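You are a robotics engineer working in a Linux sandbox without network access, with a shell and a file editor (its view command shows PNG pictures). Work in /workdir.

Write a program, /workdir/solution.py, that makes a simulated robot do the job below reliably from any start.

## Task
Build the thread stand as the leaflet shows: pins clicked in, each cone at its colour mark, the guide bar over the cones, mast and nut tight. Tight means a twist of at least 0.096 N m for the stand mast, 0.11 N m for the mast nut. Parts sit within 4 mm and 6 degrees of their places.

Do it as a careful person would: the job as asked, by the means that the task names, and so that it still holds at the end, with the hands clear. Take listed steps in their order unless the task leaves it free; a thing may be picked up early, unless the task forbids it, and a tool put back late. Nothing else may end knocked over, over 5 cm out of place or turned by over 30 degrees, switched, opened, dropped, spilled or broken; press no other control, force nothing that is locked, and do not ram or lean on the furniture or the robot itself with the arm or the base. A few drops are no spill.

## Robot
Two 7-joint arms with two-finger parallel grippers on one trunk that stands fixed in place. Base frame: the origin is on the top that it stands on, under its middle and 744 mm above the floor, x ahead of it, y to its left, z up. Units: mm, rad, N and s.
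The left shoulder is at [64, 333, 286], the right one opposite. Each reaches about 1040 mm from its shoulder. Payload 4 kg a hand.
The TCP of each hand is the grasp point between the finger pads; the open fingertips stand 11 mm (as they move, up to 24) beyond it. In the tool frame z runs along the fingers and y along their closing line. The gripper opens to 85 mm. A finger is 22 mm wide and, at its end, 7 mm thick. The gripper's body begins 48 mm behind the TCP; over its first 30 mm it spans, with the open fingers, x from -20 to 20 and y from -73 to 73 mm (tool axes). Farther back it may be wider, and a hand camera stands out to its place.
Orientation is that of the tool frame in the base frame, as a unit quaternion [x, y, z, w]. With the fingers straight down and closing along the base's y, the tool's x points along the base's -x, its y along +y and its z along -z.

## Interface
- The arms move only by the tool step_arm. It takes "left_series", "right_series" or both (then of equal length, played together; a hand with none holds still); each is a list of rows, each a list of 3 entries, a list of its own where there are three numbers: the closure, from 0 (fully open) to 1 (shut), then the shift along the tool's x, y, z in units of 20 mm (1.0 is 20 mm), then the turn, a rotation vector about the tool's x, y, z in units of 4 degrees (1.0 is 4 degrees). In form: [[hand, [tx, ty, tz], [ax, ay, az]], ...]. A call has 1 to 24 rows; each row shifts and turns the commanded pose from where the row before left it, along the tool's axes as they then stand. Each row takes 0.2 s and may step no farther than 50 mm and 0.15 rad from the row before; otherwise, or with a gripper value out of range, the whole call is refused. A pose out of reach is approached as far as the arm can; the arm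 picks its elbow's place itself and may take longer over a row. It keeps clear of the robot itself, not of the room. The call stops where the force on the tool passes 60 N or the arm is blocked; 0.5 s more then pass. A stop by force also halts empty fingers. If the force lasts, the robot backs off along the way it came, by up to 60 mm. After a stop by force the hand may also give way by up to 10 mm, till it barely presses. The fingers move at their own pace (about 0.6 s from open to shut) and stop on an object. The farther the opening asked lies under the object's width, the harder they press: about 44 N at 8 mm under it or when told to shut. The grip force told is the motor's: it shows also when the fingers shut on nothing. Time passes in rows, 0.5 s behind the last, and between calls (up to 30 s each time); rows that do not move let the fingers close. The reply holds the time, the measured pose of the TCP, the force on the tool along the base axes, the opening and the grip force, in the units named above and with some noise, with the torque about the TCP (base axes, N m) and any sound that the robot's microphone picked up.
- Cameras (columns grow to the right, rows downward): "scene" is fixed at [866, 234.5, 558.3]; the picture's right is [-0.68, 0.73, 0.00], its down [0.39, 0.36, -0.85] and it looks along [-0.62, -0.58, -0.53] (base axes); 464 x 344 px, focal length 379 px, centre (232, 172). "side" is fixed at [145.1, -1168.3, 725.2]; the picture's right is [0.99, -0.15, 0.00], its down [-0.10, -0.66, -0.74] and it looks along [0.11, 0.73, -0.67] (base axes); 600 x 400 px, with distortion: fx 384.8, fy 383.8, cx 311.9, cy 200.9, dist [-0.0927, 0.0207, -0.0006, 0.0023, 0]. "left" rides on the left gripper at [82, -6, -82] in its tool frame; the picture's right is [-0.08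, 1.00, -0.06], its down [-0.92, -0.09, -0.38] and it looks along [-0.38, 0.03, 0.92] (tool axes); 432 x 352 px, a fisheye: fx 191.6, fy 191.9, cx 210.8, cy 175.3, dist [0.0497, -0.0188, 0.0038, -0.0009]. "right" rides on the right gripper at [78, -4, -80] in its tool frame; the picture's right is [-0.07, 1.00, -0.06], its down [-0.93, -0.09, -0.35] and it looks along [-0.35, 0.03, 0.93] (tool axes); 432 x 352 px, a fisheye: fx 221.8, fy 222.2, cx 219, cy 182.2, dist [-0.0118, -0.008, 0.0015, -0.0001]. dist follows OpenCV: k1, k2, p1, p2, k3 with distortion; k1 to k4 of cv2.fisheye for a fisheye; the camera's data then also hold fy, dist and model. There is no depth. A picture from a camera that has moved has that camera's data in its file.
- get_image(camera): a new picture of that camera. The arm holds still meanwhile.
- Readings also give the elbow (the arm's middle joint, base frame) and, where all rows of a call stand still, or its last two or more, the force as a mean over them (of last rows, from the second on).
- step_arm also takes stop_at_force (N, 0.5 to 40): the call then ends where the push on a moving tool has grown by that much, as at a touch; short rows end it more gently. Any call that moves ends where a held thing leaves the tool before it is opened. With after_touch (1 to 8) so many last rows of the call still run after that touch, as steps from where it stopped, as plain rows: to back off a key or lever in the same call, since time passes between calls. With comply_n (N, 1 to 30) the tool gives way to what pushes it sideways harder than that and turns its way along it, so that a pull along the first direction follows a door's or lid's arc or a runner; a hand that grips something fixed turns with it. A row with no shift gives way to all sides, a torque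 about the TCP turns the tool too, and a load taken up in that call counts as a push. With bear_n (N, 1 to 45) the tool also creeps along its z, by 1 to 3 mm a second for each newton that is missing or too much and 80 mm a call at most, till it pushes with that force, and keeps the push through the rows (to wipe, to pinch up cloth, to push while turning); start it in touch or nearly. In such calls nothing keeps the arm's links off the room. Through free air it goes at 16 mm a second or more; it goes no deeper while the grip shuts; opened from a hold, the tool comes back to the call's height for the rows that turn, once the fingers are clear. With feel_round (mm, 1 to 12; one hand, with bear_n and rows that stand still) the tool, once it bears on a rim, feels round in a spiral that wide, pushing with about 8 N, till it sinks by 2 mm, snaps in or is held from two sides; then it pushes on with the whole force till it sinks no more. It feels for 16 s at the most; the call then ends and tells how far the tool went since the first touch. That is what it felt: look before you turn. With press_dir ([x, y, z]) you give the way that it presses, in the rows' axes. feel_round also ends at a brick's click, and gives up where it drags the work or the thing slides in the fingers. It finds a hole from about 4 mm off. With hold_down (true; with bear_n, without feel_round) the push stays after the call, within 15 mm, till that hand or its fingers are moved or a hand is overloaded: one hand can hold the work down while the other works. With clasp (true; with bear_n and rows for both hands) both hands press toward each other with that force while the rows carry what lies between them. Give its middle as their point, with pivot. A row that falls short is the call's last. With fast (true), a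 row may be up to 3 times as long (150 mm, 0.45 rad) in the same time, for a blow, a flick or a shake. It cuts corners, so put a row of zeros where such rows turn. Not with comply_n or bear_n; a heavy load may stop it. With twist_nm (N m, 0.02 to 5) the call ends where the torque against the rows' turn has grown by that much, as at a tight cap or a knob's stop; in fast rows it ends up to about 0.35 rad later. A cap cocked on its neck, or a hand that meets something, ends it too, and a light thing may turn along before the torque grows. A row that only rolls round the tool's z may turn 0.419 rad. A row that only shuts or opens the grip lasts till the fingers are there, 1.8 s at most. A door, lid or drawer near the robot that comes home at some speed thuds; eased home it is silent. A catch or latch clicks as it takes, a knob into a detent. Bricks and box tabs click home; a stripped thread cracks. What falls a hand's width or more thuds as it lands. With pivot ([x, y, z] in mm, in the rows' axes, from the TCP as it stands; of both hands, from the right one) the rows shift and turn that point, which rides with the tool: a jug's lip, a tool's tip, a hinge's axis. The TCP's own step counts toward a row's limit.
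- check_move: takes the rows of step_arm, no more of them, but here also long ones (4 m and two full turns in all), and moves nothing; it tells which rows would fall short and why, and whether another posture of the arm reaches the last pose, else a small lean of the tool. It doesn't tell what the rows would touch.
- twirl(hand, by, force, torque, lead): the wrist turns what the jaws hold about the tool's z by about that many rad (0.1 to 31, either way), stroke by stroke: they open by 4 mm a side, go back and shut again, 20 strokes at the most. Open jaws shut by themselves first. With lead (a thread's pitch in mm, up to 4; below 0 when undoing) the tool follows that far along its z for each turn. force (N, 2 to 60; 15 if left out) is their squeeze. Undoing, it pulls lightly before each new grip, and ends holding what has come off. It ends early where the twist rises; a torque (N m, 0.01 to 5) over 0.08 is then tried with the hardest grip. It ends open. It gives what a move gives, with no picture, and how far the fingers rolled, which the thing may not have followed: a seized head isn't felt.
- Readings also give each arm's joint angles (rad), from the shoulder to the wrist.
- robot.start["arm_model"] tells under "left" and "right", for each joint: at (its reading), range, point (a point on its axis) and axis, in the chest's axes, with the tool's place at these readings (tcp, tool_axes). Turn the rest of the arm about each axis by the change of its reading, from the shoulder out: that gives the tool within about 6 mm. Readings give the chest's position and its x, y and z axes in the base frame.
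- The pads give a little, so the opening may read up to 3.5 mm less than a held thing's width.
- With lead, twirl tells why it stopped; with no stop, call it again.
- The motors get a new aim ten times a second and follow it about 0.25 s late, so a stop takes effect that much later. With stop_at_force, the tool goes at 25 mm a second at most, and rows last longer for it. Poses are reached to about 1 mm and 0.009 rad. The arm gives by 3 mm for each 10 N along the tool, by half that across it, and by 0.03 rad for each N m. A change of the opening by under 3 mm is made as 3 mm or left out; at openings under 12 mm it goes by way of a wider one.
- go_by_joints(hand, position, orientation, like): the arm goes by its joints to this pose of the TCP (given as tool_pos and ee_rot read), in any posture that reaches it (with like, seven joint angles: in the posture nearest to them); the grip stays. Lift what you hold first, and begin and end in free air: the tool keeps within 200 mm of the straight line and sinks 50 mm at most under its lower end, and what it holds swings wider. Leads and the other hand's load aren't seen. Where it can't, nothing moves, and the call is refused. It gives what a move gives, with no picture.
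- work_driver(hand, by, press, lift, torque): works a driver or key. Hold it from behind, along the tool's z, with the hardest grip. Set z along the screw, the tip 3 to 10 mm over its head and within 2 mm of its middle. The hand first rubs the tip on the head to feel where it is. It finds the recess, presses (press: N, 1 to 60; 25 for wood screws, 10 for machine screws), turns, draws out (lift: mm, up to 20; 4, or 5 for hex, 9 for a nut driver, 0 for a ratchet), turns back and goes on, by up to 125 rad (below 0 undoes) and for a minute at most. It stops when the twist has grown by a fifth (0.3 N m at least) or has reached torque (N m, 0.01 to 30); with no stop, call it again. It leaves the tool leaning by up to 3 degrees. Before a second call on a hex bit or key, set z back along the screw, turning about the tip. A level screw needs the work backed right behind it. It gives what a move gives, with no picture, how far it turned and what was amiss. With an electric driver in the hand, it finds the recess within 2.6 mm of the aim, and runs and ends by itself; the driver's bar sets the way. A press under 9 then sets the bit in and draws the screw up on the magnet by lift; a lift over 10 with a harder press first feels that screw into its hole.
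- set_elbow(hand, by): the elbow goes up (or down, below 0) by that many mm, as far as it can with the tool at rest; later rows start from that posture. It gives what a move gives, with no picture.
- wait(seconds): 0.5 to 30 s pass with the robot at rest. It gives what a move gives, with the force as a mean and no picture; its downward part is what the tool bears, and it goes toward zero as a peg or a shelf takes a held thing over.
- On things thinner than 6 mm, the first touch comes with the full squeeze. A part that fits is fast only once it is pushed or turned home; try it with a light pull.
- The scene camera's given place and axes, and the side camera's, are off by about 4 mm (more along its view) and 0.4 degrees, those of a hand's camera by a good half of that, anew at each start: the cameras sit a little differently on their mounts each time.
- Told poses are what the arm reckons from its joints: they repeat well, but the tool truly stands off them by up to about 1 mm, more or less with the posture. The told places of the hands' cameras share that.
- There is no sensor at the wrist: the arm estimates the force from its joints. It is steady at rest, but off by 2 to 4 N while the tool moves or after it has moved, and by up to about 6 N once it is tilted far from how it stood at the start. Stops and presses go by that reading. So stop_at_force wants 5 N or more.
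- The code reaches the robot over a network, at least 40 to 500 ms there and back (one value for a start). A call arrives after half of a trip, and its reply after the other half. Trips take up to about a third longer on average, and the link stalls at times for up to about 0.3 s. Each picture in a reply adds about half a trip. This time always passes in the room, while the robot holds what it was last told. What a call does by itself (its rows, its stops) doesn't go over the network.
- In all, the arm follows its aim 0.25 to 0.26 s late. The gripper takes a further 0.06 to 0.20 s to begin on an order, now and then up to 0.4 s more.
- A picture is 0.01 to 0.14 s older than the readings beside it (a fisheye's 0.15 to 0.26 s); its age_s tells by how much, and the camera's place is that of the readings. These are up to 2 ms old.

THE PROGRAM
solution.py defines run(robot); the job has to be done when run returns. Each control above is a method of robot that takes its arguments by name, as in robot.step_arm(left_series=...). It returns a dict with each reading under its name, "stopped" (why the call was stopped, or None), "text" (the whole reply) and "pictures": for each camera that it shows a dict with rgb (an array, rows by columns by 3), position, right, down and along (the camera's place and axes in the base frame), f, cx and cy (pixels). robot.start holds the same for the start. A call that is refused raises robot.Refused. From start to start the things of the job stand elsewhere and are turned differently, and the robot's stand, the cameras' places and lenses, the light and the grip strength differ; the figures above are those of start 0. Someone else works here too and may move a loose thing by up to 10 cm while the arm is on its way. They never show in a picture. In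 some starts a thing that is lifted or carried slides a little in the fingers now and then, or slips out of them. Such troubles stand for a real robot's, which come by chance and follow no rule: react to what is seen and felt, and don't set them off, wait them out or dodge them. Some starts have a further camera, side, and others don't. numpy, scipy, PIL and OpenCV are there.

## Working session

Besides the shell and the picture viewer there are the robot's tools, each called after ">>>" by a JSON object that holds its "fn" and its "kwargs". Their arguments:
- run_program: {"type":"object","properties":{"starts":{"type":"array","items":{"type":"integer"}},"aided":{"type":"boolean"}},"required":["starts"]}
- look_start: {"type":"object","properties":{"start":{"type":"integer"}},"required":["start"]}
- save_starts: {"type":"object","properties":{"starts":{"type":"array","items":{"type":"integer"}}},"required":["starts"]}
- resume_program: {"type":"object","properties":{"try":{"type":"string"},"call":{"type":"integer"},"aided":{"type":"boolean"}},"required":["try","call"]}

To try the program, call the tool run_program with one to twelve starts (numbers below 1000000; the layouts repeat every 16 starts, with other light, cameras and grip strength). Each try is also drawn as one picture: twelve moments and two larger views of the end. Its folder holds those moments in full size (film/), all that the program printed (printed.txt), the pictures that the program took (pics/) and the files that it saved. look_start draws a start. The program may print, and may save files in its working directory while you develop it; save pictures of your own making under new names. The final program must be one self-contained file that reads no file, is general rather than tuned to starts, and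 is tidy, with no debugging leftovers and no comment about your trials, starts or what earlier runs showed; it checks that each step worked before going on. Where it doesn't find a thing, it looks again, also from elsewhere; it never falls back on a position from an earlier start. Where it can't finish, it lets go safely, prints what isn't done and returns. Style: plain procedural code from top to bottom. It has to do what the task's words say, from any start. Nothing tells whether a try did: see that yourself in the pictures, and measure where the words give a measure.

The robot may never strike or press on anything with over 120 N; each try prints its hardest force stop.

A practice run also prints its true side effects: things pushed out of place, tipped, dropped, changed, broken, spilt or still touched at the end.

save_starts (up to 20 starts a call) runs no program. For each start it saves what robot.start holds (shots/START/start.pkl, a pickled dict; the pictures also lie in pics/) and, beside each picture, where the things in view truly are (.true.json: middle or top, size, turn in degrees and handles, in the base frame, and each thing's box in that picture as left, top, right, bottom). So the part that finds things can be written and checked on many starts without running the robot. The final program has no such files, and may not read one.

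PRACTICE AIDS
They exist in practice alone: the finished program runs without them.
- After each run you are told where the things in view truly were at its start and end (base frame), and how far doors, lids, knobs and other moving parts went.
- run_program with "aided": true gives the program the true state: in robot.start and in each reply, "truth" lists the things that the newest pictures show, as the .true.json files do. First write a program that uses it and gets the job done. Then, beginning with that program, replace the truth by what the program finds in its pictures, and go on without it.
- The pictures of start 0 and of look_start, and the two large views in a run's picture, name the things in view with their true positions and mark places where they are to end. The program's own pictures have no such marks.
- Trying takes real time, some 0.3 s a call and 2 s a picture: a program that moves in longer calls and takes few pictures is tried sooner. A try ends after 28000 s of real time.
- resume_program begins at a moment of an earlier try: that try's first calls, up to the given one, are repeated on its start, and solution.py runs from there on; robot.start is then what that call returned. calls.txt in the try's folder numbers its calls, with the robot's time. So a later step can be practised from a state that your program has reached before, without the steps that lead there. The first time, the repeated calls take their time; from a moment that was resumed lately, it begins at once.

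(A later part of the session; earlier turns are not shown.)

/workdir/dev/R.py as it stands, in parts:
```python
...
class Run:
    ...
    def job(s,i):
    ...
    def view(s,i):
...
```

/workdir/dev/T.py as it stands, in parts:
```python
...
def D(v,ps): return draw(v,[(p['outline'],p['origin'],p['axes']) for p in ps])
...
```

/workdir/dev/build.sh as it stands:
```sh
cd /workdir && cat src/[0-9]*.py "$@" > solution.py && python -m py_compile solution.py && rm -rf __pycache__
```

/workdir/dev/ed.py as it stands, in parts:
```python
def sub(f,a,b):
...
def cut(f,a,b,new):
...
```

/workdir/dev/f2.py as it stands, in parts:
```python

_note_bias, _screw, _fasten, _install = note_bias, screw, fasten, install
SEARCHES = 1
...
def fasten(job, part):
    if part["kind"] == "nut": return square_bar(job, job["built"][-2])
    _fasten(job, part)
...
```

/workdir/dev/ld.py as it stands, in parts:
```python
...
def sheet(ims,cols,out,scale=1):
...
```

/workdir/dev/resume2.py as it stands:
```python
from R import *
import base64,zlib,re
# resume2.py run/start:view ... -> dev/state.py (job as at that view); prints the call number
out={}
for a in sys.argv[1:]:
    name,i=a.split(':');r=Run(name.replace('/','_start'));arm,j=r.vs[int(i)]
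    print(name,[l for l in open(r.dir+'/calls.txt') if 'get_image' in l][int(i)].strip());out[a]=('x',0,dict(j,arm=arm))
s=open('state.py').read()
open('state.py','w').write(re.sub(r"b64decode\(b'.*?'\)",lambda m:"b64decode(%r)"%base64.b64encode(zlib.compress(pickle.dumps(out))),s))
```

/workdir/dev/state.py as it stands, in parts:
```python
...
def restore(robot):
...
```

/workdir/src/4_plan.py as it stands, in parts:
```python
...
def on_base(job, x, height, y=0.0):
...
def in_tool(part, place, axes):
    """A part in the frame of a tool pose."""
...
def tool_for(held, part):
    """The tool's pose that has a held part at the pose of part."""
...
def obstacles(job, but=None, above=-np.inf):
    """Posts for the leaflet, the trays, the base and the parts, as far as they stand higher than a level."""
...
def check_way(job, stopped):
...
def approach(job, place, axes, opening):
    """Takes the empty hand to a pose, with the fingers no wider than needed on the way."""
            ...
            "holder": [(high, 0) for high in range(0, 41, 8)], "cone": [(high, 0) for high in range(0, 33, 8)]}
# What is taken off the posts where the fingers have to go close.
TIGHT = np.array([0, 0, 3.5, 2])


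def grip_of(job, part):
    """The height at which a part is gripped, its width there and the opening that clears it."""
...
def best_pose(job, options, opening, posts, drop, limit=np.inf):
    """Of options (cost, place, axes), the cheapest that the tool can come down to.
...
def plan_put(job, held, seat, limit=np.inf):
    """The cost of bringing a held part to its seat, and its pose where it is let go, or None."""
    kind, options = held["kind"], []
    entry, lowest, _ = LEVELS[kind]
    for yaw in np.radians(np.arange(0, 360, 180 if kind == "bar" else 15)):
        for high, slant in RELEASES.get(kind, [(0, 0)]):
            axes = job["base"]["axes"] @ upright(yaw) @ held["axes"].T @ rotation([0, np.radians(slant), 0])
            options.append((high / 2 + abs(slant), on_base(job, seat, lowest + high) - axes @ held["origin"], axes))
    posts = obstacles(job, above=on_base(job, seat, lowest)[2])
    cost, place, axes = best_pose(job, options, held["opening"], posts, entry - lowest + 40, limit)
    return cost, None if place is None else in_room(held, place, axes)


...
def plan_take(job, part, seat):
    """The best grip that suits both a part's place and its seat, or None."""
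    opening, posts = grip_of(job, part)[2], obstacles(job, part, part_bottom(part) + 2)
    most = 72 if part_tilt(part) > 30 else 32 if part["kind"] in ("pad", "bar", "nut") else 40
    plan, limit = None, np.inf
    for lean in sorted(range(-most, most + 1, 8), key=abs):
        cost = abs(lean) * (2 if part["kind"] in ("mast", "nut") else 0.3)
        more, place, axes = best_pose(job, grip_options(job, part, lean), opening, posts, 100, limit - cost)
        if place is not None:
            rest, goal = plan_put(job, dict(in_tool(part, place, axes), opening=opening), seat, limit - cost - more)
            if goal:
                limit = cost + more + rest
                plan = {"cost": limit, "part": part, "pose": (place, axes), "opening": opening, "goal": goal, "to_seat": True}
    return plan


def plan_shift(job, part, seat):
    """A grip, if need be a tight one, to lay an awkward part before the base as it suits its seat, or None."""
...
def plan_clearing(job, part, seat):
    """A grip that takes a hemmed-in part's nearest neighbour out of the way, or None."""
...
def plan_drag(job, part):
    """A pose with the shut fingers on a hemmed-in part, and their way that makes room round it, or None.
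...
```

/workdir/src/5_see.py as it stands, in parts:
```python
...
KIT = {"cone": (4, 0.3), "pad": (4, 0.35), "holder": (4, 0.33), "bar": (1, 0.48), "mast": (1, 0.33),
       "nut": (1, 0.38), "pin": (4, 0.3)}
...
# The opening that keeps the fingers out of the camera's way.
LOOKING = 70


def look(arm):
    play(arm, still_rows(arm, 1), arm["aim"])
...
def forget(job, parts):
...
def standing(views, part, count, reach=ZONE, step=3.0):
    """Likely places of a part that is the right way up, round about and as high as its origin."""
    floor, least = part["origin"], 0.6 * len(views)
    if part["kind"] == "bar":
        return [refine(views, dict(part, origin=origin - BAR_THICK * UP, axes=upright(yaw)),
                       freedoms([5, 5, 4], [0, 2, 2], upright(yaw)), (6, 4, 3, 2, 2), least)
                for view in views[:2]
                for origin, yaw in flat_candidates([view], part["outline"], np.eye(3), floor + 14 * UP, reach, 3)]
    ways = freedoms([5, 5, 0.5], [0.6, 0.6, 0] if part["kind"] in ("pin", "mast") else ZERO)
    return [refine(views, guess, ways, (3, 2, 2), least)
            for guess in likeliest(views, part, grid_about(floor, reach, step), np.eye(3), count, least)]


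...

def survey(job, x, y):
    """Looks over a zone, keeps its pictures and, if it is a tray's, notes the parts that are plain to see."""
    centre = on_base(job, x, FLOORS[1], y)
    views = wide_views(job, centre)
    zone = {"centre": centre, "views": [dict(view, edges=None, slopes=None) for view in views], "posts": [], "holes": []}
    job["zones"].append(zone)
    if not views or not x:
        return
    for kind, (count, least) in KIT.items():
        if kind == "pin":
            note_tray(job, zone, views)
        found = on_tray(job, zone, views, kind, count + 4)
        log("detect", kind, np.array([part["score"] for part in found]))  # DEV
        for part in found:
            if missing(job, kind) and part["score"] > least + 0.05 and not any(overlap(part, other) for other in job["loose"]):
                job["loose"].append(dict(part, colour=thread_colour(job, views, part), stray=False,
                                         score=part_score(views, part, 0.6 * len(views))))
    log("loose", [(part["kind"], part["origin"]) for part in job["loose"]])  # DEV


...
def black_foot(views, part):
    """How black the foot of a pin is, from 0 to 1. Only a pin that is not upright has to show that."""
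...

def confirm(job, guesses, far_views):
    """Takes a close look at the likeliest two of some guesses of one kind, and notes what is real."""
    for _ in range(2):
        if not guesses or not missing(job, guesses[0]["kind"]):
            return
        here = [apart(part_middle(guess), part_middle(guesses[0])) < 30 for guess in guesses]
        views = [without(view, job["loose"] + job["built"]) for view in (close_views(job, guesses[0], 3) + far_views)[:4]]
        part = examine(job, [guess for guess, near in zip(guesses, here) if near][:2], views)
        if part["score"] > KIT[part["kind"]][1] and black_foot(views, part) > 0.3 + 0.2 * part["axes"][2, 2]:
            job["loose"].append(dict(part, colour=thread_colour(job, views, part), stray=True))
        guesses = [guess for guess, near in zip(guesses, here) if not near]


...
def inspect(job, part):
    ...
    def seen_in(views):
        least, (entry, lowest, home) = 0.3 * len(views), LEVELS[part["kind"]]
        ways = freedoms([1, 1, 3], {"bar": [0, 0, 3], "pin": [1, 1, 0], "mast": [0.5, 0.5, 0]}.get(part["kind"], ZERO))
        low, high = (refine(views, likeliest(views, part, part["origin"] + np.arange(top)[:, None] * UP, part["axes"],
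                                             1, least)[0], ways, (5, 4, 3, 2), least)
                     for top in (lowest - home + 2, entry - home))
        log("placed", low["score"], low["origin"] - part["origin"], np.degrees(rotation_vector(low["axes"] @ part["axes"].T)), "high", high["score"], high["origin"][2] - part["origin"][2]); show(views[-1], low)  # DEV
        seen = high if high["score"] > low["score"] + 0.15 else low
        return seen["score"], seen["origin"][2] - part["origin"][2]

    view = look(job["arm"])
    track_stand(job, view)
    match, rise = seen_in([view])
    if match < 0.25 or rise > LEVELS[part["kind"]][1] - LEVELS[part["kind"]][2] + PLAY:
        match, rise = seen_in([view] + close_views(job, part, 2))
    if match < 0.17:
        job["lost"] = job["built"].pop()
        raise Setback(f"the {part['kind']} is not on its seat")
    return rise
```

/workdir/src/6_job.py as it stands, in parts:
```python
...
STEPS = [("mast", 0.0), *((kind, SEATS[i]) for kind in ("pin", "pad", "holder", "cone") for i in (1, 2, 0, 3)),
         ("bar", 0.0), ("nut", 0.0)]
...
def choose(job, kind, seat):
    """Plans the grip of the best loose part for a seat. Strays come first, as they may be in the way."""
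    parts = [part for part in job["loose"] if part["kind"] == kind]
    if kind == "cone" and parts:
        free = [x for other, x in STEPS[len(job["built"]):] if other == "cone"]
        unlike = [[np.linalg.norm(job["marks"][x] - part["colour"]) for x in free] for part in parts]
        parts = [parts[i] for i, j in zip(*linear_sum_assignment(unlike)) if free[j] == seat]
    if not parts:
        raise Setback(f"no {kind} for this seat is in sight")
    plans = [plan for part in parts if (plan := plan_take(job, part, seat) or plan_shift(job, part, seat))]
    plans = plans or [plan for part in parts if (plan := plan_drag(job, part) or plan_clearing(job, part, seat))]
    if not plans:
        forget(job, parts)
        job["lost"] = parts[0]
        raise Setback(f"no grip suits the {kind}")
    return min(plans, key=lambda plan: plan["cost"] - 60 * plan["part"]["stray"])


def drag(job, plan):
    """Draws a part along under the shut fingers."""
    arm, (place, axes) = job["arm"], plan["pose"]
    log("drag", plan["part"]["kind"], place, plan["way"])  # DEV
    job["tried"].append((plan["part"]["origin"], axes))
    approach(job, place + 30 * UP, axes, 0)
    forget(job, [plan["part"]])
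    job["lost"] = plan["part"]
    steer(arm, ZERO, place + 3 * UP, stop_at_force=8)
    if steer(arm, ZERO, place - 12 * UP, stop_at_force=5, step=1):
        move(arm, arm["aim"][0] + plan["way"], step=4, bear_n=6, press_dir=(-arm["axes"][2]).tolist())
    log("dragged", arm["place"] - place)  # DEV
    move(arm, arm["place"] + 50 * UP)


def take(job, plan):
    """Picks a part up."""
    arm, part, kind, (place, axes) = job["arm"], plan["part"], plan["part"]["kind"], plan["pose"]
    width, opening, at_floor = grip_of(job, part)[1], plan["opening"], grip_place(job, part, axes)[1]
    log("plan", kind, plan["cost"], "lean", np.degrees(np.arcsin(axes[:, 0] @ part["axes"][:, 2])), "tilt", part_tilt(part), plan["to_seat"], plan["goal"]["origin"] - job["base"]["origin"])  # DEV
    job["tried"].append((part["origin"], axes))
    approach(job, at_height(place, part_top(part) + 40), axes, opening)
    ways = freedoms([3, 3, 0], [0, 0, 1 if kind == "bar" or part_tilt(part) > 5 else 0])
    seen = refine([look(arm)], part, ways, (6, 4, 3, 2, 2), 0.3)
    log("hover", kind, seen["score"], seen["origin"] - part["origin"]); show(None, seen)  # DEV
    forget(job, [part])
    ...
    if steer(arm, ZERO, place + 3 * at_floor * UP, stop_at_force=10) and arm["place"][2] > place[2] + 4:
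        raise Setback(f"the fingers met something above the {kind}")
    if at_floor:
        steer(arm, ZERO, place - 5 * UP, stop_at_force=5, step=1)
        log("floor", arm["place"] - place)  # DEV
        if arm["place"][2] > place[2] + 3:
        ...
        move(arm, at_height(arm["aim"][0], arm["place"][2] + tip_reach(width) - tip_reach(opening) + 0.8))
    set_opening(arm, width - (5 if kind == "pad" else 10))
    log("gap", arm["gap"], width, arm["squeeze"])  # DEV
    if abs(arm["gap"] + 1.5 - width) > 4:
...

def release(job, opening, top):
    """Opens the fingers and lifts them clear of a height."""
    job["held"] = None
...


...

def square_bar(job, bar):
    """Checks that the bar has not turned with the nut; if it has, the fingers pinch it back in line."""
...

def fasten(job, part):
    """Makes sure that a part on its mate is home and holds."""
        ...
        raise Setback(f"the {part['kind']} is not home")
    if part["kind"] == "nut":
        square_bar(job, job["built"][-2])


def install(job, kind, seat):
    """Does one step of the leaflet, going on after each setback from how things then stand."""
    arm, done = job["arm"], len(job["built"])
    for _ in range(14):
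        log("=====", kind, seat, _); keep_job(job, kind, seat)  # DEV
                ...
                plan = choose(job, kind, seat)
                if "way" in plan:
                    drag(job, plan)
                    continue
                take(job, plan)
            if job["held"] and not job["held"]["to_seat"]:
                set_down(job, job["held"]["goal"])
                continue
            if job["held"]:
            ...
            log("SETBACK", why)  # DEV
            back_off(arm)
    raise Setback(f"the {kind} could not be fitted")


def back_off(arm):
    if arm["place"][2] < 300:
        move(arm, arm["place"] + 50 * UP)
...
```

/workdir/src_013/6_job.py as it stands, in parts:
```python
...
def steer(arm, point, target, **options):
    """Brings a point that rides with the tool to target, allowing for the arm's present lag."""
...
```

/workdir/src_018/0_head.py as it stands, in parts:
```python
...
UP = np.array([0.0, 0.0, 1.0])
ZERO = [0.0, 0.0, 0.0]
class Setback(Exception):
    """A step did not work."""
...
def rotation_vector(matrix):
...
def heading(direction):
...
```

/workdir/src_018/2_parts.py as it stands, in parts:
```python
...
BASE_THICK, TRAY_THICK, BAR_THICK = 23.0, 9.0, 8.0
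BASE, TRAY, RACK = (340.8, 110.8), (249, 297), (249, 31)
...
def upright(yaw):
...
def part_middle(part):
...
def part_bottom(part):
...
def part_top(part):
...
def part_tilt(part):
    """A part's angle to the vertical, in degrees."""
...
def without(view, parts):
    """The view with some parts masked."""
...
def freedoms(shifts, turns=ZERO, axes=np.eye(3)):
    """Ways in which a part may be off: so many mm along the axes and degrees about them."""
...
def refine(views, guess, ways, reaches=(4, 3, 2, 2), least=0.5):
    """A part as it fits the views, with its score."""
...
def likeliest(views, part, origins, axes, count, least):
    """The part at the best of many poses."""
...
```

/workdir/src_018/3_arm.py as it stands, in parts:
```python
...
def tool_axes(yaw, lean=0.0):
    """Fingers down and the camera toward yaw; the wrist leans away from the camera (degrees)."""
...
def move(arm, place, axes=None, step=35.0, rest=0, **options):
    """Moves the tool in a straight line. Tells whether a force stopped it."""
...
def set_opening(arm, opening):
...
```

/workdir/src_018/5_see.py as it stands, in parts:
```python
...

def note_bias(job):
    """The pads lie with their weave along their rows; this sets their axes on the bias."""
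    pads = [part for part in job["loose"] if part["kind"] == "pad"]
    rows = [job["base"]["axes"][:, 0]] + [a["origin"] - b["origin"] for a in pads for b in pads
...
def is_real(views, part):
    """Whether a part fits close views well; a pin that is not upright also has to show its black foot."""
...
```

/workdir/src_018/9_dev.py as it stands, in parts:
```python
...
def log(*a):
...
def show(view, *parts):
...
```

```bash
cd /workdir/dev && python - <<'E'
from ed import *
# pad probing
sub('4_plan.py','''TIGHT = np.array([0, 0, 3.5, 2])
''','''TIGHT = np.array([0, 0, 3.5, 2])
# The turns at which the fingers feel a pad's rim.
FEELS = np.radians([-15, 0, 15])
''')
sub('4_plan.py','''    most = 72 if part_tilt(part) > 30''','''    if part["kind"] == "pad" and not part.get("felt"):
        middle = part["origin"][:2]
        posts = np.vstack([np.c_[middle + (posts[:, :2] - middle) @ turn[:2, :2], posts[:, 2:]]
                           for turn in upright(FEELS)]) - TIGHT
    most = 72 if part_tilt(part) > 30''')
cut('6_job.py','    plans = [plan for part in parts if (plan := plan_take','def drag(','''    for stray in (True, False):
        some = [part for part in parts if part["stray"] == stray]
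        plans = [plan for part in some if (plan := plan_take(job, part, seat) or plan_shift(job, part, seat))]
        plans = plans or [plan for part in some if (plan := plan_drag(job, part) or plan_clearing(job, part, seat))]
        if plans:
            return min(plans, key=lambda plan: plan["cost"] - 30 * ("felt" in plan["part"]))
    forget(job, parts)
    job["lost"] = parts[0]
    raise Setback(f"no grip suits the {kind}")


''')
sub('6_job.py','''def take(job, plan):
    """Picks a part up."""
''','''def straddle(job, plan):
    """Brings the open fingers down round a part. Gives the part as it was seen from above."""
''')
cut('6_job.py','    set_opening(arm, width - (5 if kind == "pad" else 10))','def release(','''    return seen


def feel_rim(job, plan):
    """Pinches a pad lightly from three sides, and notes its axes where its rim is narrowest."""
    arm, pad, gaps = job["arm"], straddle(job, plan), []
    grip = in_tool(pad, *arm["aim"])
    for turn in upright(FEELS):
        move(arm, *tool_for(grip, dict(pad, axes=pad["axes"] @ turn)), stop_at_force=10)
        set_opening(arm, grip_of(job, pad)[1] - 0.5)
        gaps.append(arm["gap"])
        set_opening(arm, grip_of(job, pad)[1] + 8)
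    narrowest = np.angle(-np.dot(gaps, np.exp(8j * FEELS))) / 8
    log("felt", np.array(gaps) - grip_of(job, pad)[1], np.degrees(narrowest), "abs", (heading(pad["axes"][:, 0]) + np.degrees(narrowest)) % 45)  # DEV
    job["loose"].append(dict(pad, axes=pad["axes"] @ upright(narrowest), felt=True))
    job["tried"].pop()
    job["lost"] = None
    release(job, arm["opening"], part_top(pad))


def take(job, plan):
    """Picks a part up."""
    arm, part = job["arm"], straddle(job, plan)
    width = grip_of(job, part)[1]
    set_opening(arm, width - (4.5 if part["kind"] == "pad" else 10))
    log("gap", arm["gap"], width, arm["squeeze"])  # DEV
    if not -5.5 < arm["gap"] - width < 3:
        set_opening(arm, plan["opening"])
        raise Setback(f"the fingers did not close on the {part['kind']}")
    held = in_tool(part, arm["place"], arm["axes"])
    job.update(lost=None, held=dict(held, origin=held["origin"] * [1, 0, 1], opening=plan["opening"], source=part,
                                    goal=plan["goal"], to_seat=plan["to_seat"], missed=False, setbacks=0))
    check_way(job, move(arm, arm["aim"][0] + 30 * UP, step=15))


''')
sub('6_job.py','''                if "way" in plan:
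                    drag(job, plan)
                    continue
''','''                if "way" in plan:
                    drag(job, plan)
                    continue
                if plan["part"]["kind"] == "pad" and "felt" not in plan["part"]:
                    feel_rim(job, plan)
                    continue
''')
sub('4_plan.py','and not part.get("felt"):','and "felt" not in part:')
sub('6_job.py','''            back_off(arm)
    raise''','''            back_off(arm)
            if job["held"]:
                job["held"]["setbacks"] += 1
                if job["held"]["setbacks"] > 3:
                    job["held"].update(goal=job["held"]["source"], to_seat=False)
    raise''')
sub('6_job.py','for _ in range(14):','for _ in range(20):')
# bar
sub('5_see.py','''        low, high = (refine(views, likeliest(views, part, part["origin"] + np.arange(top)[:, None] * UP, part["axes"],
                                             1, least)[0], ways, (5, 4, 3, 2), least)
''','''        axes = upright(np.radians(np.arange(-60, 61) if part["kind"] == "bar" else [0])) @ part["axes"]
        low, high = (refine(views, likeliest(views, part, part["origin"] + np.arange(top)[:, None, None] * UP, axes,
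                                             1, least)[0], ways, (5, 4, 3, 2), least)
''')
sub('5_see.py','''def confirm(job, guesses, far_views):''','''def is_real(job, views, part):
    """Whether a part fits the views, and is neither in the table nor in the base."""
    x, y, z = (part_middle(part) - job["base"]["origin"]) @ job["base"]["axes"] / job["scale"]
    if part_bottom(part) < on_base(job, 0, -BASE_THICK - 8)[2] or max(abs(x) - BASE[0] / 2, abs(y) - BASE[1] / 2, z) < 0:
        return False
    return part["score"] > KIT[part["kind"]][1] and black_foot(views, part) > 0.3 + 0.2 * part["axes"][2, 2]


def confirm(job, guesses, far_views):''')
sub('5_see.py','''        if part["score"] > KIT[part["kind"]][1] and black_foot(views, part) > 0.3 + 0.2 * part["axes"][2, 2]:
''','''        if is_real(job, views, part):
''')
E
cd /workdir; for d in runs/016_start3[2458] runs/016_start39 runs/016_start4[012]; do echo $d $(grep -h "^skew" $d/log.txt) $(grep -h "^placed" $d/log.txt | tail -3 | head -1| cut -c1-80); done; ls runs/016_start32; cat dev/sum.py | head -40
```

```text
runs/016_start32 placed 0.67 [-0.58 -0.16 -0.09] [0. 0. 0.17] high 0.67 -0.09
runs/016_start34 placed 0.56 [-0.5 -0.1 -0.46] [ 0. 0. -0.01] high 0.56 -0.46
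runs/016_start35 placed 0.63 [0.39 0.19 0.48] [0. 0. 0.17] high 0.63 0.48
runs/016_start38 placed 0.57 [ 0.33 -0.41 0.48] [0. 0. 0.18] high 0.57 0.48
runs/016_start39 placed 0.57 [-0.37 0.17 -0.02] [0. 0. 0.43] high 0.57 -0.02
runs/016_start40 placed 0.64 [-0.07 0.08 -0.17] [0. 0. 0.26] high 0.64 -0.17
runs/016_start41 placed 0.61 [ 0.41 0.07 -0.04] [0. 0. 0.1] high 0.61 -0.04
runs/016_start42 placed 0.63 [-0.05 0.12 -0.5 ] [0. 0. 0.06] high 0.63 -0.5
calls.txt
dev.pkl
film
film.png
log.txt
pics
printed.txt
solution.py
import sys,re,glob
kind=sys.argv[2]
for f in sorted(glob.glob(f'/workdir/runs/{sys.argv[1]}*/log.txt')):
    for b in open(f).read().split('===== ')[1:]:
        if not b.startswith(kind): continue
        L=b.split('\n');g=lambda k,n=0:([re.sub(r'\s+',' ',l[len(k):]) for l in L if l.startswith(k)] or [''])[n]
        pl=g('plan '+kind).replace('[',' ').replace(']','').split()
        if not pl and not g('placed'): continue
        print(f.split('start')[1].split('/')[0],L[0][len(kind):],'lean',pl[2:3],'hi',pl[-1:],'hov',g('hover '+kind)[:5],'held',g('held').split('free')[0],'off',g('off'),'dep',g('depth',-1)[:5],'|',g('placed').split('] [')[0],'|',g('pressed'),'LEFT' if 'left the tool' in b else '','FEEL' if b.count('depth')>1 else '',g('SETBACK'))
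```

```bash
cd /workdir/dev && cat R.py T.py S.py | cut -c1-220
```

```text
from S import *
import sys,os
class Run:
    def __init__(s,name):
        s.dir=f'/workdir/runs/{name}'; s.recs=[]
        with open(s.dir+'/dev.pkl','rb') as f:
            while True:
                try: s.recs.append(pickle.load(f))
                except EOFError: break
        s.vs=[x for t,x in s.recs if t=='view']; s.jobs=[x for t,x in s.recs if t=='job']; s.shows={}
        for t,x in s.recs:
            if t=='show': s.shows.setdefault(x[0],[]).extend(x[1])
        s.files=[f for f in sorted(glob.glob(s.dir+'/pics/*.png'),key=lambda f:int(f.split('/')[-1].split('_')[0])) if '/000_' not in f]
        s.scale=s.jobs[0][2]['scale'] if s.jobs else .96
    def part(s,p):
        if p is None: return None
        return dict(p,outline=new_part(p['kind'],s.scale,0,0)['outline'] if p.get('kind','base')!='base' else base_outline(s.scale))
    def job(s,i):
        arm,j=s.vs[i]; j=dict(j,arm=dict(arm,robot=Fake(0)))
        for k in('loose','built'): j[k]=[s.part(p) for p in j[k]]
        for k in('base','held'): j[k]=s.part(j[k])
        return j
    def view(s,i):
        arm=s.vs[i][0]
        return make_view(load(s.files[i]),arm['mount'],[b@arm['axes'].T+arm['place'] for b in finger_boxes(arm['gap'])])
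if __name__=='__main__':
    # R.py cols scale run:idx,idx,a-b[:raw] ...
    cols,scale=int(sys.argv[1]),float(sys.argv[2]);ims=[]
    for a in sys.argv[3:]:
        name,sel,*raw=a.split(':');r=Run(name.replace('/','_start'))
        for x in sel.split(','):
            for i in (range(int(x.split('-')[0]),int(x.split('-')[1])+1) if '-' in x else [int(x)]):
                v=r.view(i);im=cv2.resize(v['rgb'].astype(np.uint8),None,fx=2,fy=2,interpolation=cv2.INTER_CUBIC)
                if not raw: im=draw(v,[(r.part(p)['outline'],p['origin'],p['axes']) for p in r.shows.get(i,[])],2,im)
                cv2.putText(im,f'{name} {i}',(4,24),0,0.8,(0,255,0),2);ims.append(im)
    sheet(ims,cols,'/workdir/dev/a.png',scale/2)
from R import *
import S,time
S.log=lambda *a:print('   ',*[round(float(x),2) if isinstance(x,(float,np.floating)) else x for x in a]); S.show=lambda *a:0
def J(name,i,zones=((-343,9),(343,15))):
    r=Run(name.replace('/','_start'));j=r.job(i);j.update(tried=[])
    if 'posts' not in j['zones'][0]:
        j0=r.job(18);j['zones']=[]
        for x,k in zones:
            z={'centre':on_base(j0,x,FLOORS[1],-30),'posts':[],'holes':[]};note_tray(j0,z,[r.view(k+n) for n in range(3)]);j['zones'].append(z)
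    return r,j
def changed(r,j,idx):
    olds=[r.view(k) for k in range(9,18)];out=[]
    for i in idx:
        v=r.view(i);k=int(np.argmin([np.linalg.norm(o['position']-v['position']) for o in olds]))
        c=r.vs[i][1]['zones'][k//3]['centre'];out.append(without(changes(v,olds[k],grid_about(c,160,40)),j['loose']+j['built']))
    return out,c
def D(v,ps): return draw(v,[(p['outline'],p['origin'],p['axes']) for p in ps])
def P(p): return f"{p['score']:.2f} {p['origin'].round()} {p['axes'][:,2].round(2)}"
import glob,pickle,json
for _f in sorted(glob.glob('/workdir/src/[0-9]*.py')): exec(compile(open(_f).read(),_f,'exec'))
from ld import *
def log(*a): pass
class Fake:
    def __init__(s,n): s.start=pickle.load(open(f'/workdir/shots/{n%16}/start.pkl','rb'))
def truth(n):
    T={}
    for f in glob.glob(f'/workdir/shots/{n}/pics/*.true.json'):
        for t in json.load(open(f))['things']: T[(t['name'],tuple(t['centre']))]=t
    return list(T.values())
def views008(n,mount=np.zeros(6)):
    st=Fake(n).start; out=[]
    for f in sorted(glob.glob(f'/workdir/runs/008_start{n}/pics/*.png'))[4:]:
        h=f.split('_')[-1][:-4]; p=load(f); p0=st['pictures'][h]
        A=lambda p:np.stack([p[k] for k in ('right','down','along')],1)
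        R0=Rotation.from_quat(st[h+'_ee_rot']).as_matrix()
        hand=[(b@R0.T+st[h+'_tool_pos']-p0['position'])@A(p0)@A(p).T+p['position'] for b in finger_boxes(85)]
        out.append(make_view(p,mount,hand))
    return out
def draw(view,items,z=2,im=None):
    if im is None: im=cv2.resize((view['rgb']*(0.6+0.4*view['open'][...,None])).astype(np.uint8),None,fx=z,fy=z,interpolation=cv2.INTER_CUBIC)
    for o,org,ax in items:
        P,T,sh,w=(i[0] for i in o(org[None],ax[None],view['position']))
        for q in (project(view,P[w>0])+.5)*z-.5: cv2.circle(im,tuple(np.round(q*8).astype(int)),6,(255,0,255),-1,cv2.LINE_AA,3)
    return im
```

```bash
cd /workdir/dev && cat > p22.py <<'E'
from T import *
ims=[]
def sk(r,i):
    j=r.job(i);bar=[p for p in j['built'] if p['kind']=='bar'][0]
    views,turns=[without(r.view(i),[p for p in j['built'] if p['kind']=='nut'])],upright(np.radians(np.arange(-60,61)))
    seen=refine(views,likeliest(views,bar,bar['origin'],turns@bar['axes'],1,0.3)[0],freedoms([1,1,0],[0,0,2]),least=0.3)
    print(r.dir[-7:],i,round(seen['score'],2),np.degrees(rotation_vector(seen['axes']@bar['axes'].T)[2]).round(1));ims.append(D(views[0],[seen]))
for n in (32,34,35,38,39,40,41,42):
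    r=Run(f'016_start{n}');sk(r,len(r.vs)-1)
for n in (62,63,66,69):
    r=Run(f'018_start{n}');i=[i for i,(a,j) in enumerate(r.vs) if j and any(p['kind']=='bar' for p in j['built'])][0];sk(r,i)
sheet(ims,4,'a.png',0.4)
E
python p22.py
```

```text
start32 84 0.76 1.4
start34 110 0.69 1.5
start35 77 0.63 1.7
start38 84 0.66 2.3
start39 86 0.78 0.8
start40 84 0.68 2.5
start41 86 0.77 2.5
start42 77 0.67 2.9
start62 181 0.59 11.5
start63 171 0.61 11.4
start66 158 0.49 11.3
start69 111 0.62 11.4
```

View /workdir/dev/a.png

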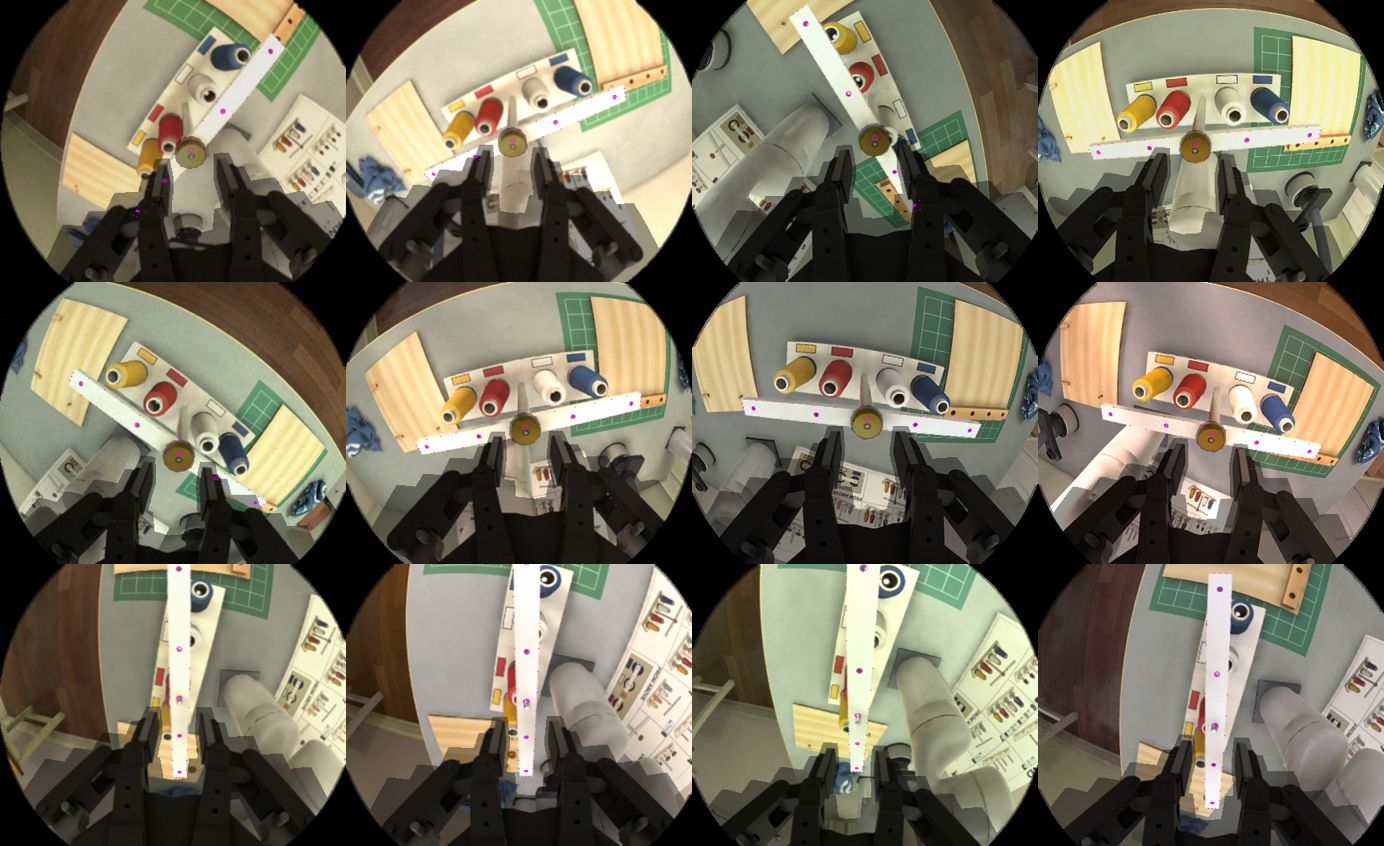

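```bash
cd /workdir/dev && sed -i 's/sk(r,len(r.vs)-1)/[sk(r,len(r.vs)-k) for k in (3,2,1)]/' p22.py && python p22.py | head -24 | paste - - - ; awk '/===== nut/{f=1} f' ../runs/016_start42/log.txt | cut -c1-330 | grep -v "travel" | tail -22
```

```text
start32 82 0.67 0.2	start32 83 0.73 -0.1	start32 84 0.76 1.4
start34 108 0.7 0.0	start34 109 0.72 -0.2	start34 110 0.69 1.5
start35 75 0.62 0.3	start35 76 0.79 0.2	start35 77 0.63 1.7
start38 82 0.62 0.2	start38 83 0.63 0.1	start38 84 0.66 2.3
start39 84 0.63 0.4	start39 85 0.75 0.5	start39 86 0.78 0.8
start40 82 0.64 0.4	start40 83 0.75 0.2	start40 84 0.68 2.5
start41 84 0.63 0.1	start41 85 0.76 0.1	start41 86 0.77 2.5
start42 75 0.5 0.1	start42 76 0.65 0.1	start42 77 0.67 2.9
   . 1100.7 r [207.1, -474.1, 219.1] F [-1.3, -0.3, -1.0] g 38.4 0.0 q [-0.8 -0.1 -0.   2.3 -0.   1.  -0.7] fingers rolled: 5.201 strokes: 3
   . 1102.0 r [207.1, -474.1, 219.1] F [-1.3, -0.2, -0.8] g 41.3 0.0 q [-0.8 -0.1 -0.   2.3 -0.   1.  -0.7]
   . 1102.7 r [207.4, -474.0, 248.1] F [-0.4, -0.3, -1.5] g 41.3 0.0 q [-0.8 -0.2  0.   2.2 -0.   1.1 -0.7]
   . 1106.5 r [206.8, -474.0, 244.9] F [-1.3, 0.4, -0.5] g 41.3 0.1 q [-0.7 -0.2  0.   2.2  0.   1.1  0.3]
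   . 1110.2 r [207.3, -473.9, 241.9] F [-1.4, -1.4, -0.1] g 41.3 0.1 q [-0.8 -0.2 -0.   2.2 -0.   1.1  1.3]
   . 1111.0 r [207.3, -473.9, 241.9] F [-1.2, -1.5, 0.0] g 41.3 0.0 q [-0.8 -0.2 -0.   2.2 -0.   1.1  1.3]
   . 1112.4 r [206.0, -473.1, 220.5] F [-0.3, -0.6, 1.3] g 41.3 0.1 q [-0.8 -0.1 -0.   2.3 -0.   1.   1.3]
   . 1133.8 r [207.0, -473.9, 219.7] F [0.3, 1.2, 0.3] g 38.4 0.2 q [-0.9 -0.1 -0.1  2.3 -0.   1.  -0.7] fingers rolled: 5.201 strokes: 3
   . 1135.0 r [207.0, -473.9, 219.7] F [0.2, 1.3, 0.5] g 41.3 0.0 q [-0.9 -0.1 -0.1  2.3 -0.   1.  -0.7]
   . 1135.8 r [207.2, -474.0, 248.3] F [-1.4, 0.3, -2.4] g 41.3 0.2 q [-0.8 -0.2 -0.   2.2  0.   1.1 -0.8]
   . 1139.5 r [207.5, -474.1, 245.8] F [-1.5, 0.2, -1.0] g 41.3 0.1 q [-0.7 -0.2  0.   2.2  0.   1.1  0.3]
   . 1143.3 r [207.0, -473.7, 242.5] F [-1.8, -0.6, -1.2] g 41.3 0.1 q [-0.8 -0.2  0.   2.2  0.   1.1  1.3]
   . 1144.1 r [207.0, -473.7, 242.5] F [-1.8, -0.5, -1.5] g 41.3 0.0 q [-0.8 -0.2  0.   2.2  0.   1.1  1.3]
   . 1145.6 r [206.3, -473.8, 220.1] F [-1.9, 0.8, 0.7] g 41.3 0.0 q [-0.8 -0.1  0.   2.3  0.   1.   1.3]
   . 1157.5 r [206.6, -474.1, 220.2] F [-1.8, -0.9, -0.6] g 38.4 0.1 q [-0.8 -0.1  0.   2.3 -0.   1.   1. ] fingers rolled: 0.192 strokes: 2 stopped: the twist at the wrist rose to the torque asked for
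   . 1158.8 r [206.6, -474.0, 220.2] F [-2.0, -0.8, -0.4] g 41.3 0.0 q [-0.8 -0.1  0.   2.3 -0.   1.   1. ]
   . 1159.6 r [206.9, -474.2, 248.0] F [-1.0, -0.2, -2.4] g 41.3 0.0 q [-0.8 -0.2  0.   2.2  0.   1.1  1. ]
   . 1160.4 r [206.9, -474.2, 247.7] F [-0.7, -0.2, -2.0] g 41.3 0.0 q [-0.8 -0.2  0.   2.2  0.   1.1  1. ]
  view 77
stand 0.62 [-0.19 -0.25  0.  ] 0.15
placed 0.47 [-0.29 -0.25  0.17] [0. 0. 0.] high 0.47 0.17
   . 1161.5 r [207.0, -474.2, 298.5] F [-1.8, 0.2, -1.7] g 41.3 0.0 q [-0.8 -0.2  0.   2.1  0.   1.3  1. ]
```

```bash
cd /workdir/dev && python - <<'E'
from ed import *
cut('6_job.py','def square_bar(','def fasten(','''def square_bar(job, bar, nuts):
    """Checks that the bar lies over the cones; if it has turned, the fingers pinch it back in line."""
    arm, (_, width, opening) = job["arm"], grip_of(job, bar)
    views = [without(look(arm), nuts)]
    seen = refine(views, likeliest(views, bar, bar["origin"], SKEWS @ bar["axes"], 1, 0.3)[0],
                  freedoms([1, 1, 0], [0, 0, 2]), least=0.3)
    skew = np.degrees(rotation_vector(seen["axes"] @ bar["axes"].T)[2])
    log("skew", seen["score"], skew); show(views[-1], seen)  # DEV
    if seen["score"] < 0.25:
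        raise Setback("the bar is not in sight")
    if abs(skew) < 4:
        return
    options = [(abs(lean), bar["origin"] + seen["axes"] @ [x, 0, 8], seen["axes"] @ tool_axes(yaw, lean))
               for x in (-90, 90) for yaw in (0, 180) for lean in range(-24, 25, 8)]
    _, place, axes = best_pose(job, options, opening, obstacles(job, bar), 50)
    if place is None:
        raise Setback("the bar is out of reach")
    approach(job, place + 50 * UP, axes, opening)
    check_way(job, steer(arm, ZERO, place, stop_at_force=8))
    grip = in_tool(dict(bar, axes=seen["axes"]), place, axes)
    for left in np.linspace(skew, 0, int(abs(skew) / 10) + 2)[1:]:
        move(arm, *tool_for(grip, dict(bar, axes=upright(np.radians(left)) @ bar["axes"])), stop_at_force=10)
    set_opening(arm, width + 1)
    release(job, opening, part_top(bar) + 20)
    raise Setback("the bar had turned")


''')
sub('6_job.py','''    if part["kind"] == "nut":
        square_bar(job, job["built"][-2])
''','''    if part["kind"] == "bar":
        square_bar(job, part, [])
    elif part["kind"] == "nut":
        square_bar(job, job["built"][-2], [part])
''')
sub('5_see.py','''upright(np.radians(np.arange(-60, 61) if part["kind"] == "bar" else [0])) @ part["axes"]''','''SKEWS @ part["axes"] if part["kind"] == "bar" else part["axes"]''')
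sub('5_see.py','''LOOKING = 70
''','''LOOKING = 70
# The ways in which the bar may be turned on the mast.
SKEWS = upright(np.radians(np.arange(-90, 90)))
''')
sub('4_plan.py','''    for yaw in np.radians(np.arange(0, 360, 180 if kind == "bar" else 15)):
        for high''','''    for yaw in np.radians(BAR_YAWS if kind == "bar" else np.arange(0, 360, 15)):
        for high''')
sub('4_plan.py','''# What is taken off the posts''','''# The bar creeps round a little under the turning nut, so it is laid that much the other way.
BAR_YAWS = (-1.5, 178.5)
# What is taken off the posts''')
s=open('f2.py').read()
s=s.replace('_note_bias, _screw','_survey, _screw').replace('= note_bias, screw','= survey, screw').replace('''def note_bias(job):
    _note_bias(job)
''','''def survey(job, x, y):
    _survey(job, x, y)
    if x >= 0: return
''').replace('return square_bar(job, job["built"][-2])','return square_bar(job, job["built"][-2], [part])')
open('f2.py','w').write(s)
E
cd /workdir; sh dev/build.sh && python dev/names.py; grep -n "=====" runs/018_start69/log.txt | tail -22 | tr '\n' ' '; cd dev; python - <<'E'
from R import *
for n in (62,69):
    r=Run(f'018_start{n}')
    print([(i,len(j['built']),bool(j['held']),len(j['loose'])) for i,(a,j) in enumerate(r.vs) if j and len(j['built'])>=17][:12])
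E
```

```text
undefined set()
unused {None, 'run'}
717:===== holder 128.0 1 788:===== cone -52.0 0 811:===== cone -52.0 1 883:===== cone 52.0 0 906:===== cone 52.0 1 979:===== cone -128.0 0 1013:===== cone 128.0 0 1035:===== cone 128.0 1 1105:===== bar 0.0 0 1130:===== bar 0.0 1 1224:===== bar 0.0 2 1410:===== bar 0.0 3 1413:===== bar 0.0 4 1416:===== bar 0.0 5 1419:===== bar 0.0 6 1422:===== bar 0.0 7 1425:===== bar 0.0 8 1428:===== bar 0.0 9 1431:===== bar 0.0 10 1434:===== bar 0.0 11 1437:===== bar 0.0 12 1440:===== bar 0.0 13 [(171, 17, False, 2), (172, 17, False, 2), (173, 17, False, 1), (174, 17, False, 1), (175, 17, False, 1), (176, 17, False, 1), (177, 17, False, 1), (178, 17, False, 1), (179, 17, False, 2), (180, 17, True, 1), (181, 18, False, 1), (182, 18, False, 1)]
[(101, 17, False, 2), (102, 17, False, 2), (103, 17, False, 1), (104, 17, False, 1), (105, 17, False, 1), (106, 17, False, 1), (107, 17, False, 1), (108, 17, False, 1), (109, 17, False, 2), (110, 17, True, 1), (111, 18, False, 1), (112, 18, False, 1)]
```

```bash
cd /workdir/dev && python - <<'E'
from R import *
r=Run('018_start69')
print([(i,len(j['built']),bool(j['held']),len(j['loose'])) for i,(a,j) in enumerate(r.vs) if j and len(j['built'])in(4,5)][:12])
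E
python resume2.py 018/69:111 018/69:37; cat > e5.py <<'E'

def run(robot):
    job,_,_=restore(robot); job["in vain"]=0
    n=len(job["built"])
    if n==18:
        for _ in range(3):
            try: fasten(job,job["built"][-1]); break
            except Setback as why: print(why); back_off(job["arm"])
    for step in STEPS[n:n+4]:
        install(job,*step)
E
cd ..; sh dev/build.sh dev/state.py dev/e5.py
```

```text
[(32, 4, False, 15), (33, 4, False, 15), (34, 4, False, 15), (35, 4, True, 14), (36, 5, False, 14), (37, 5, False, 14), (38, 5, False, 14), (39, 5, True, 13)]
018/69 812 1177.7 s get_image
018/69 303 486.6 s get_image
```

>>> {"fn": "resume_program", "kwargs": {"try": "018_start69", "call": 303}}

```text
start 69: the program ran to its end; ended at 687 s after 182 calls; force stops 0; side effects: none; picture: runs/023_start69/film.png
truly, at the start (base frame, mm): thread stand base middle [201.0, -376.0, 11.0], turned 80.0 degrees; felt pad middle [172.0, -735.0, 5.0], turned -103.0 degrees; cone holder middle [83.0, -754.0, 21.0], turned 179.0 degrees; blue thread cone middle [295.0, -118.0, 49.0], turned 78.0 degrees; felt pad middle [192.0, -649.0, 5.0], turned -103.0 degrees; cone holder middle [104.0, -714.0, 21.0], turned -93.0 degrees; white thread cone middle [313.0, -8.0, 49.0], turned 97.0 degrees; felt pad middle [255.0, -754.0, 5.0], turned -103.0 degrees; cone holder middle [127.0, -632.0, 21.0], turned -59.0 degrees; red thread cone middle [408.0, -38.0, 49.0], turned 13.0 degrees; felt pad middle [274.0, -668.0, 5.0], turned -103.0 degrees; cone holder middle [121.0, -579.0, 21.0], turned 179.0 degrees; yellow thread cone middle [375.0, -125.0, 49.0], turned -47.0 degrees; thread guide bar middle [342.0, 49.0, 12.0], turned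 159.0 degrees; spool pin middle [6.0, -742.0, 47.0], turned 179.0 degrees; spool pin middle [62.0, -685.0, 47.0], turned 147.0 degrees
truly, at the end (base frame, mm): thread stand base middle [201.0, -376.0, 11.0], turned 80.0 degrees; felt pad middle [179.0, -501.0, 19.0], turned -144.0 degrees; cone holder middle [83.0, -754.0, 21.0], turned 179.0 degrees; blue thread cone middle [295.0, -118.0, 49.0], turned 78.0 degrees; felt pad middle [223.0, -253.0, 19.0], turned -49.0 degrees; cone holder middle [104.0, -714.0, 21.0], turned -93.0 degrees; white thread cone middle [313.0, -8.0, 49.0], turned 97.0 degrees; felt pad middle [210.0, -326.0, 19.0], turned 14.0 degrees; cone holder middle [127.0, -632.0, 21.0], turned -59.0 degrees; red thread cone middle [408.0, -38.0, 49.0], turned 13.0 degrees; felt pad middle [192.0, -426.0, 19.0], turned -76.0 degrees; cone holder middle [121.0, -579.0, 21.0], turned 179.0 degrees; yellow thread cone middle [375.0, -125.0, 49.0], turned -47.0 degrees; thread guide bar middle [342.0, 49.0, 12.0], turned 159.0 degrees; spool pin middle [223.0, -252.0, 45.0], turned -80.0 degrees; spool pin middle [192.0, -427.0, 45.0], turned -178.0 degrees
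```

>>> {"fn": "resume_program", "kwargs": {"try": "018_start69", "call": 812}}

```text
start 69: the program ran to its end; ended at 1451 s after 99 calls; force stops 0; side effects: none; picture: runs/024_start69/film.png
truly, at the start (base frame, mm): thread stand base middle [201.0, -376.0, 11.0], turned 80.0 degrees; felt pad middle [172.0, -735.0, 5.0], turned -103.0 degrees; cone holder middle [83.0, -754.0, 21.0], turned 179.0 degrees; blue thread cone middle [295.0, -118.0, 49.0], turned 78.0 degrees; felt pad middle [192.0, -649.0, 5.0], turned -103.0 degrees; cone holder middle [104.0, -714.0, 21.0], turned -93.0 degrees; white thread cone middle [313.0, -8.0, 49.0], turned 97.0 degrees; felt pad middle [255.0, -754.0, 5.0], turned -103.0 degrees; cone holder middle [127.0, -632.0, 21.0], turned -59.0 degrees; red thread cone middle [408.0, -38.0, 49.0], turned 13.0 degrees; felt pad middle [274.0, -668.0, 5.0], turned -103.0 degrees; cone holder middle [121.0, -579.0, 21.0], turned 179.0 degrees; yellow thread cone middle [375.0, -125.0, 49.0], turned -47.0 degrees; thread guide bar middle [342.0, 49.0, 12.0], turned 159.0 degrees; spool pin middle [6.0, -742.0, 47.0], turned 179.0 degrees; spool pin middle [62.0, -685.0, 47.0], turned 147.0 degrees
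truly, at the end (base frame, mm): thread stand base middle [201.0, -376.0, 11.0], turned 80.0 degrees; felt pad middle [223.0, -252.0, 19.0], turned -29.0 degrees; cone holder middle [210.0, -326.0, 44.0], turned -34.0 degrees; blue thread cone middle [180.0, -500.0, 72.0], turned -19.0 degrees; felt pad middle [179.0, -500.0, 19.0], turned -93.0 degrees; cone holder middle [178.0, -500.0, 44.0], turned -64.0 degrees; white thread cone middle [193.0, -426.0, 72.0], turned -79.0 degrees; felt pad middle [209.0, -325.0, 19.0], turned -21.0 degrees; cone holder middle [192.0, -425.0, 44.0], turned -31.0 degrees; red thread cone middle [371.0, -105.0, 22.0], turned -36.0 degrees; felt pad middle [192.0, -426.0, 19.0], turned -115.0 degrees; cone holder middle [304.0, -563.0, 5.0], turned 109.0 degrees; yellow thread cone middle [221.0, -253.0, 72.0], turned -126.0 degrees; thread guide bar middle [201.0, -376.0, 195.0], turned -97.0 degrees; spool pin middle [222.0, -252.0, 45.0], turned -80.0 degrees; spool pin middle [192.0, -426.0, 45.0], turned -178.0 degrees
the bar had turned
```

```bash
cd /workdir; grep -h "^felt\|^gap\|^plan\|SETB\|^placed" runs/023_start69/log.txt | cut -c1-130; echo; grep -v "^   \.\|^travel\|  view" runs/024_start69/log.txt | cut -c1-150; awk '/^skew/{n++} n==1' runs/024_start69/log.txt | cut -c1-130 | head -24
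```

```text
plan pad 41.82 lean -8.0 tilt 0.0 True [ -8.57 -50.2   71.5 ]
felt [1.25 2.85 1.25] 22.5 abs 10.03
plan pad 42.04 lean -8.0 tilt 0.0 True [ -8.57 -50.2   71.5 ]
gap 48.9 49.95 17.8
placed 0.47 [-0.43  0.16 -0.73] [0. 0. 0.] high 0.47 -0.73
plan pad 44.73 lean -16.0 tilt 0.0 True [ 8.65 50.19 71.5 ]
felt [1.25 2.85 0.75] 20.85 abs 8.38
plan pad 44.99 lean -16.0 tilt 0.0 True [ 8.65 50.19 71.5 ]
gap 48.9 49.95 18.3
placed 0.44 [-0.44  0.25 -1.2 ] [0. 0. 0.] high 0.44 -1.2
plan pad 36.63 lean 0.0 tilt 0.0 True [ -21.18 -123.56   71.5 ]
felt [1.25 2.85 0.75] 20.85 abs 8.38
plan pad 37.13 lean 0.0 tilt 0.0 True [ -21.18 -123.56   71.5 ]
gap 49.1 49.95 17.6
placed 0.51 [-0.04 -0.39 -1.19] [0. 0. 0.] high 0.51 -1.19
plan pad 38.96 lean -8.0 tilt 0.0 True [ 21.18 123.56  71.5 ]
felt [1.25 2.85 1.25] 22.5 abs 10.03
plan pad 39.38 lean -8.0 tilt 0.0 True [ 21.18 123.56  71.5 ]
gap 48.9 49.95 17.9
placed 0.48 [-0.1  -0.22 -1.22] [0. 0. 0.] high 0.48 -1.22

===== x 0 resumed
  wall 1902 MB 94
stand 0.5 [-0.05  0.12  0.  ] -0.07
placed 0.6 [-0.35  1.33  0.  ] [ 0.    0.   11.49] high 0.6 0.0
skew 0.6 11.49
stand 0.72 [-0.22  0.29  0.  ] 0.04
placed 0.63 [-0.08  1.32  0.25] [ 0.    0.   -0.31] high 0.63 0.3
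skew 0.62 -0.3
===== nut 0.0 0
  wall 1949 MB 157
plan nut 0.03 lean 0.0 tilt 0.0 True [  0.     0.   188.05]
hover nut 0.59 [ 0.5  -0.15  0.  ]
floor [ 0.01 -1.1  -3.24]
gap 26.8 27.42 36.0
stand 0.71 [0.32 0.49 0.  ] 0.05
held 0.48 [-0.16  0.02 -0.  ] free 0.55 [-0.58  0.07  0.11] [-0.   -2.53  0.  ]
off [0.45 0.05 3.13]
depth -0.13 over home [ 0.75 -0.05 11.88]
depth 6.27 over home [-1.05  0.75  5.48]
stand 0.75 [-0.13 -0.12  0.  ] -0.05
placed 0.55 [-0.42  0.79  6.27] [0. 0. 0.] high 0.55 7.04
stand 0.73 [ 0.1  -0.02  0.  ] 0.06
placed 0.43 [-0.3   0.19  1.12] [0. 0. 0.] high 0.43 1.12
skew 0.77 2.75
skew 0.6 11.49
travel [ 202.72 -467.26  249.57] top 249.57 400 2
   . 1181.0 r [202.8, -467.2, 249.8] F [-0.2, 2.0, 1.7] g 34.1 0.1 q [-0.8 -0.2  0.   2.2  0.   1.1 -0.8]
   . 1181.7 r [202.7, -467.3, 249.6] F [-0.3, 2.1, 1.5] g 34.1 0.1 q [-0.8 -0.2  0.   2.2  0.   1.1 -0.8]
   . 1184.3 r [202.5, -467.1, 199.5] F [-1.2, 0.7, 2.0] g 34.1 0.1 q [-0.7 -0.1  0.   2.4  0.   0.9 -0.8]
   . 1185.2 r [193.8, -467.1, 199.7] F [0.2, 1.3, 1.4] g 34.1 0.0 q [-0.8 -0.1  0.   2.4  0.   0.9 -0.8]
   . 1186.1 r [184.6, -466.1, 199.2] F [0.0, 1.9, 1.7] g 34.1 0.0 q [-0.8 -0.2  0.   2.4  0.   0.9 -0.9]
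   . 1187.2 r [184.6, -466.1, 199.2] F [-0.1, 2.0, 1.7] g 20.8 0.0 q [-0.8 -0.2  0.   2.4  0.   0.9 -0.9]
   . 1188.2 r [184.6, -466.1, 199.2] F [0.0, 1.9, 1.7] g 34.1 0.1 q [-0.8 -0.2  0.   2.4  0.   0.9 -0.9]
   . 1189.1 r [184.5, -465.9, 264.8] F [-0.7, 1.2, 0.1] g 34.1 0.1 q [-0.8 -0.3  0.   2.2  0.   1.2 -0.9]
   . 1190.1 r [184.3, -465.8, 314.9] F [0.5, 2.2, 1.2] g 34.1 0.0 q [-0.8 -0.3  0.   2.1  0.   1.4 -0.9]
   . 1190.8 r [184.4, -465.9, 314.5] F [0.5, 2.5, 1.2] g 34.1 0.0 q [-0.8 -0.3  0.   2.1  0.   1.4 -0.9]
  view 2
stand 0.72 [-0.22  0.29  0.  ] 0.04
placed 0.63 [-0.08  1.32  0.25] [ 0.    0.   -0.31] high 0.63 0.3
   . 1191.8 r [184.4, -465.9, 314.5] F [0.3, 2.4, 1.3] g 34.1 0.0 q [-0.8 -0.3  0.   2.1  0.   1.4 -0.9]
  view 3
```

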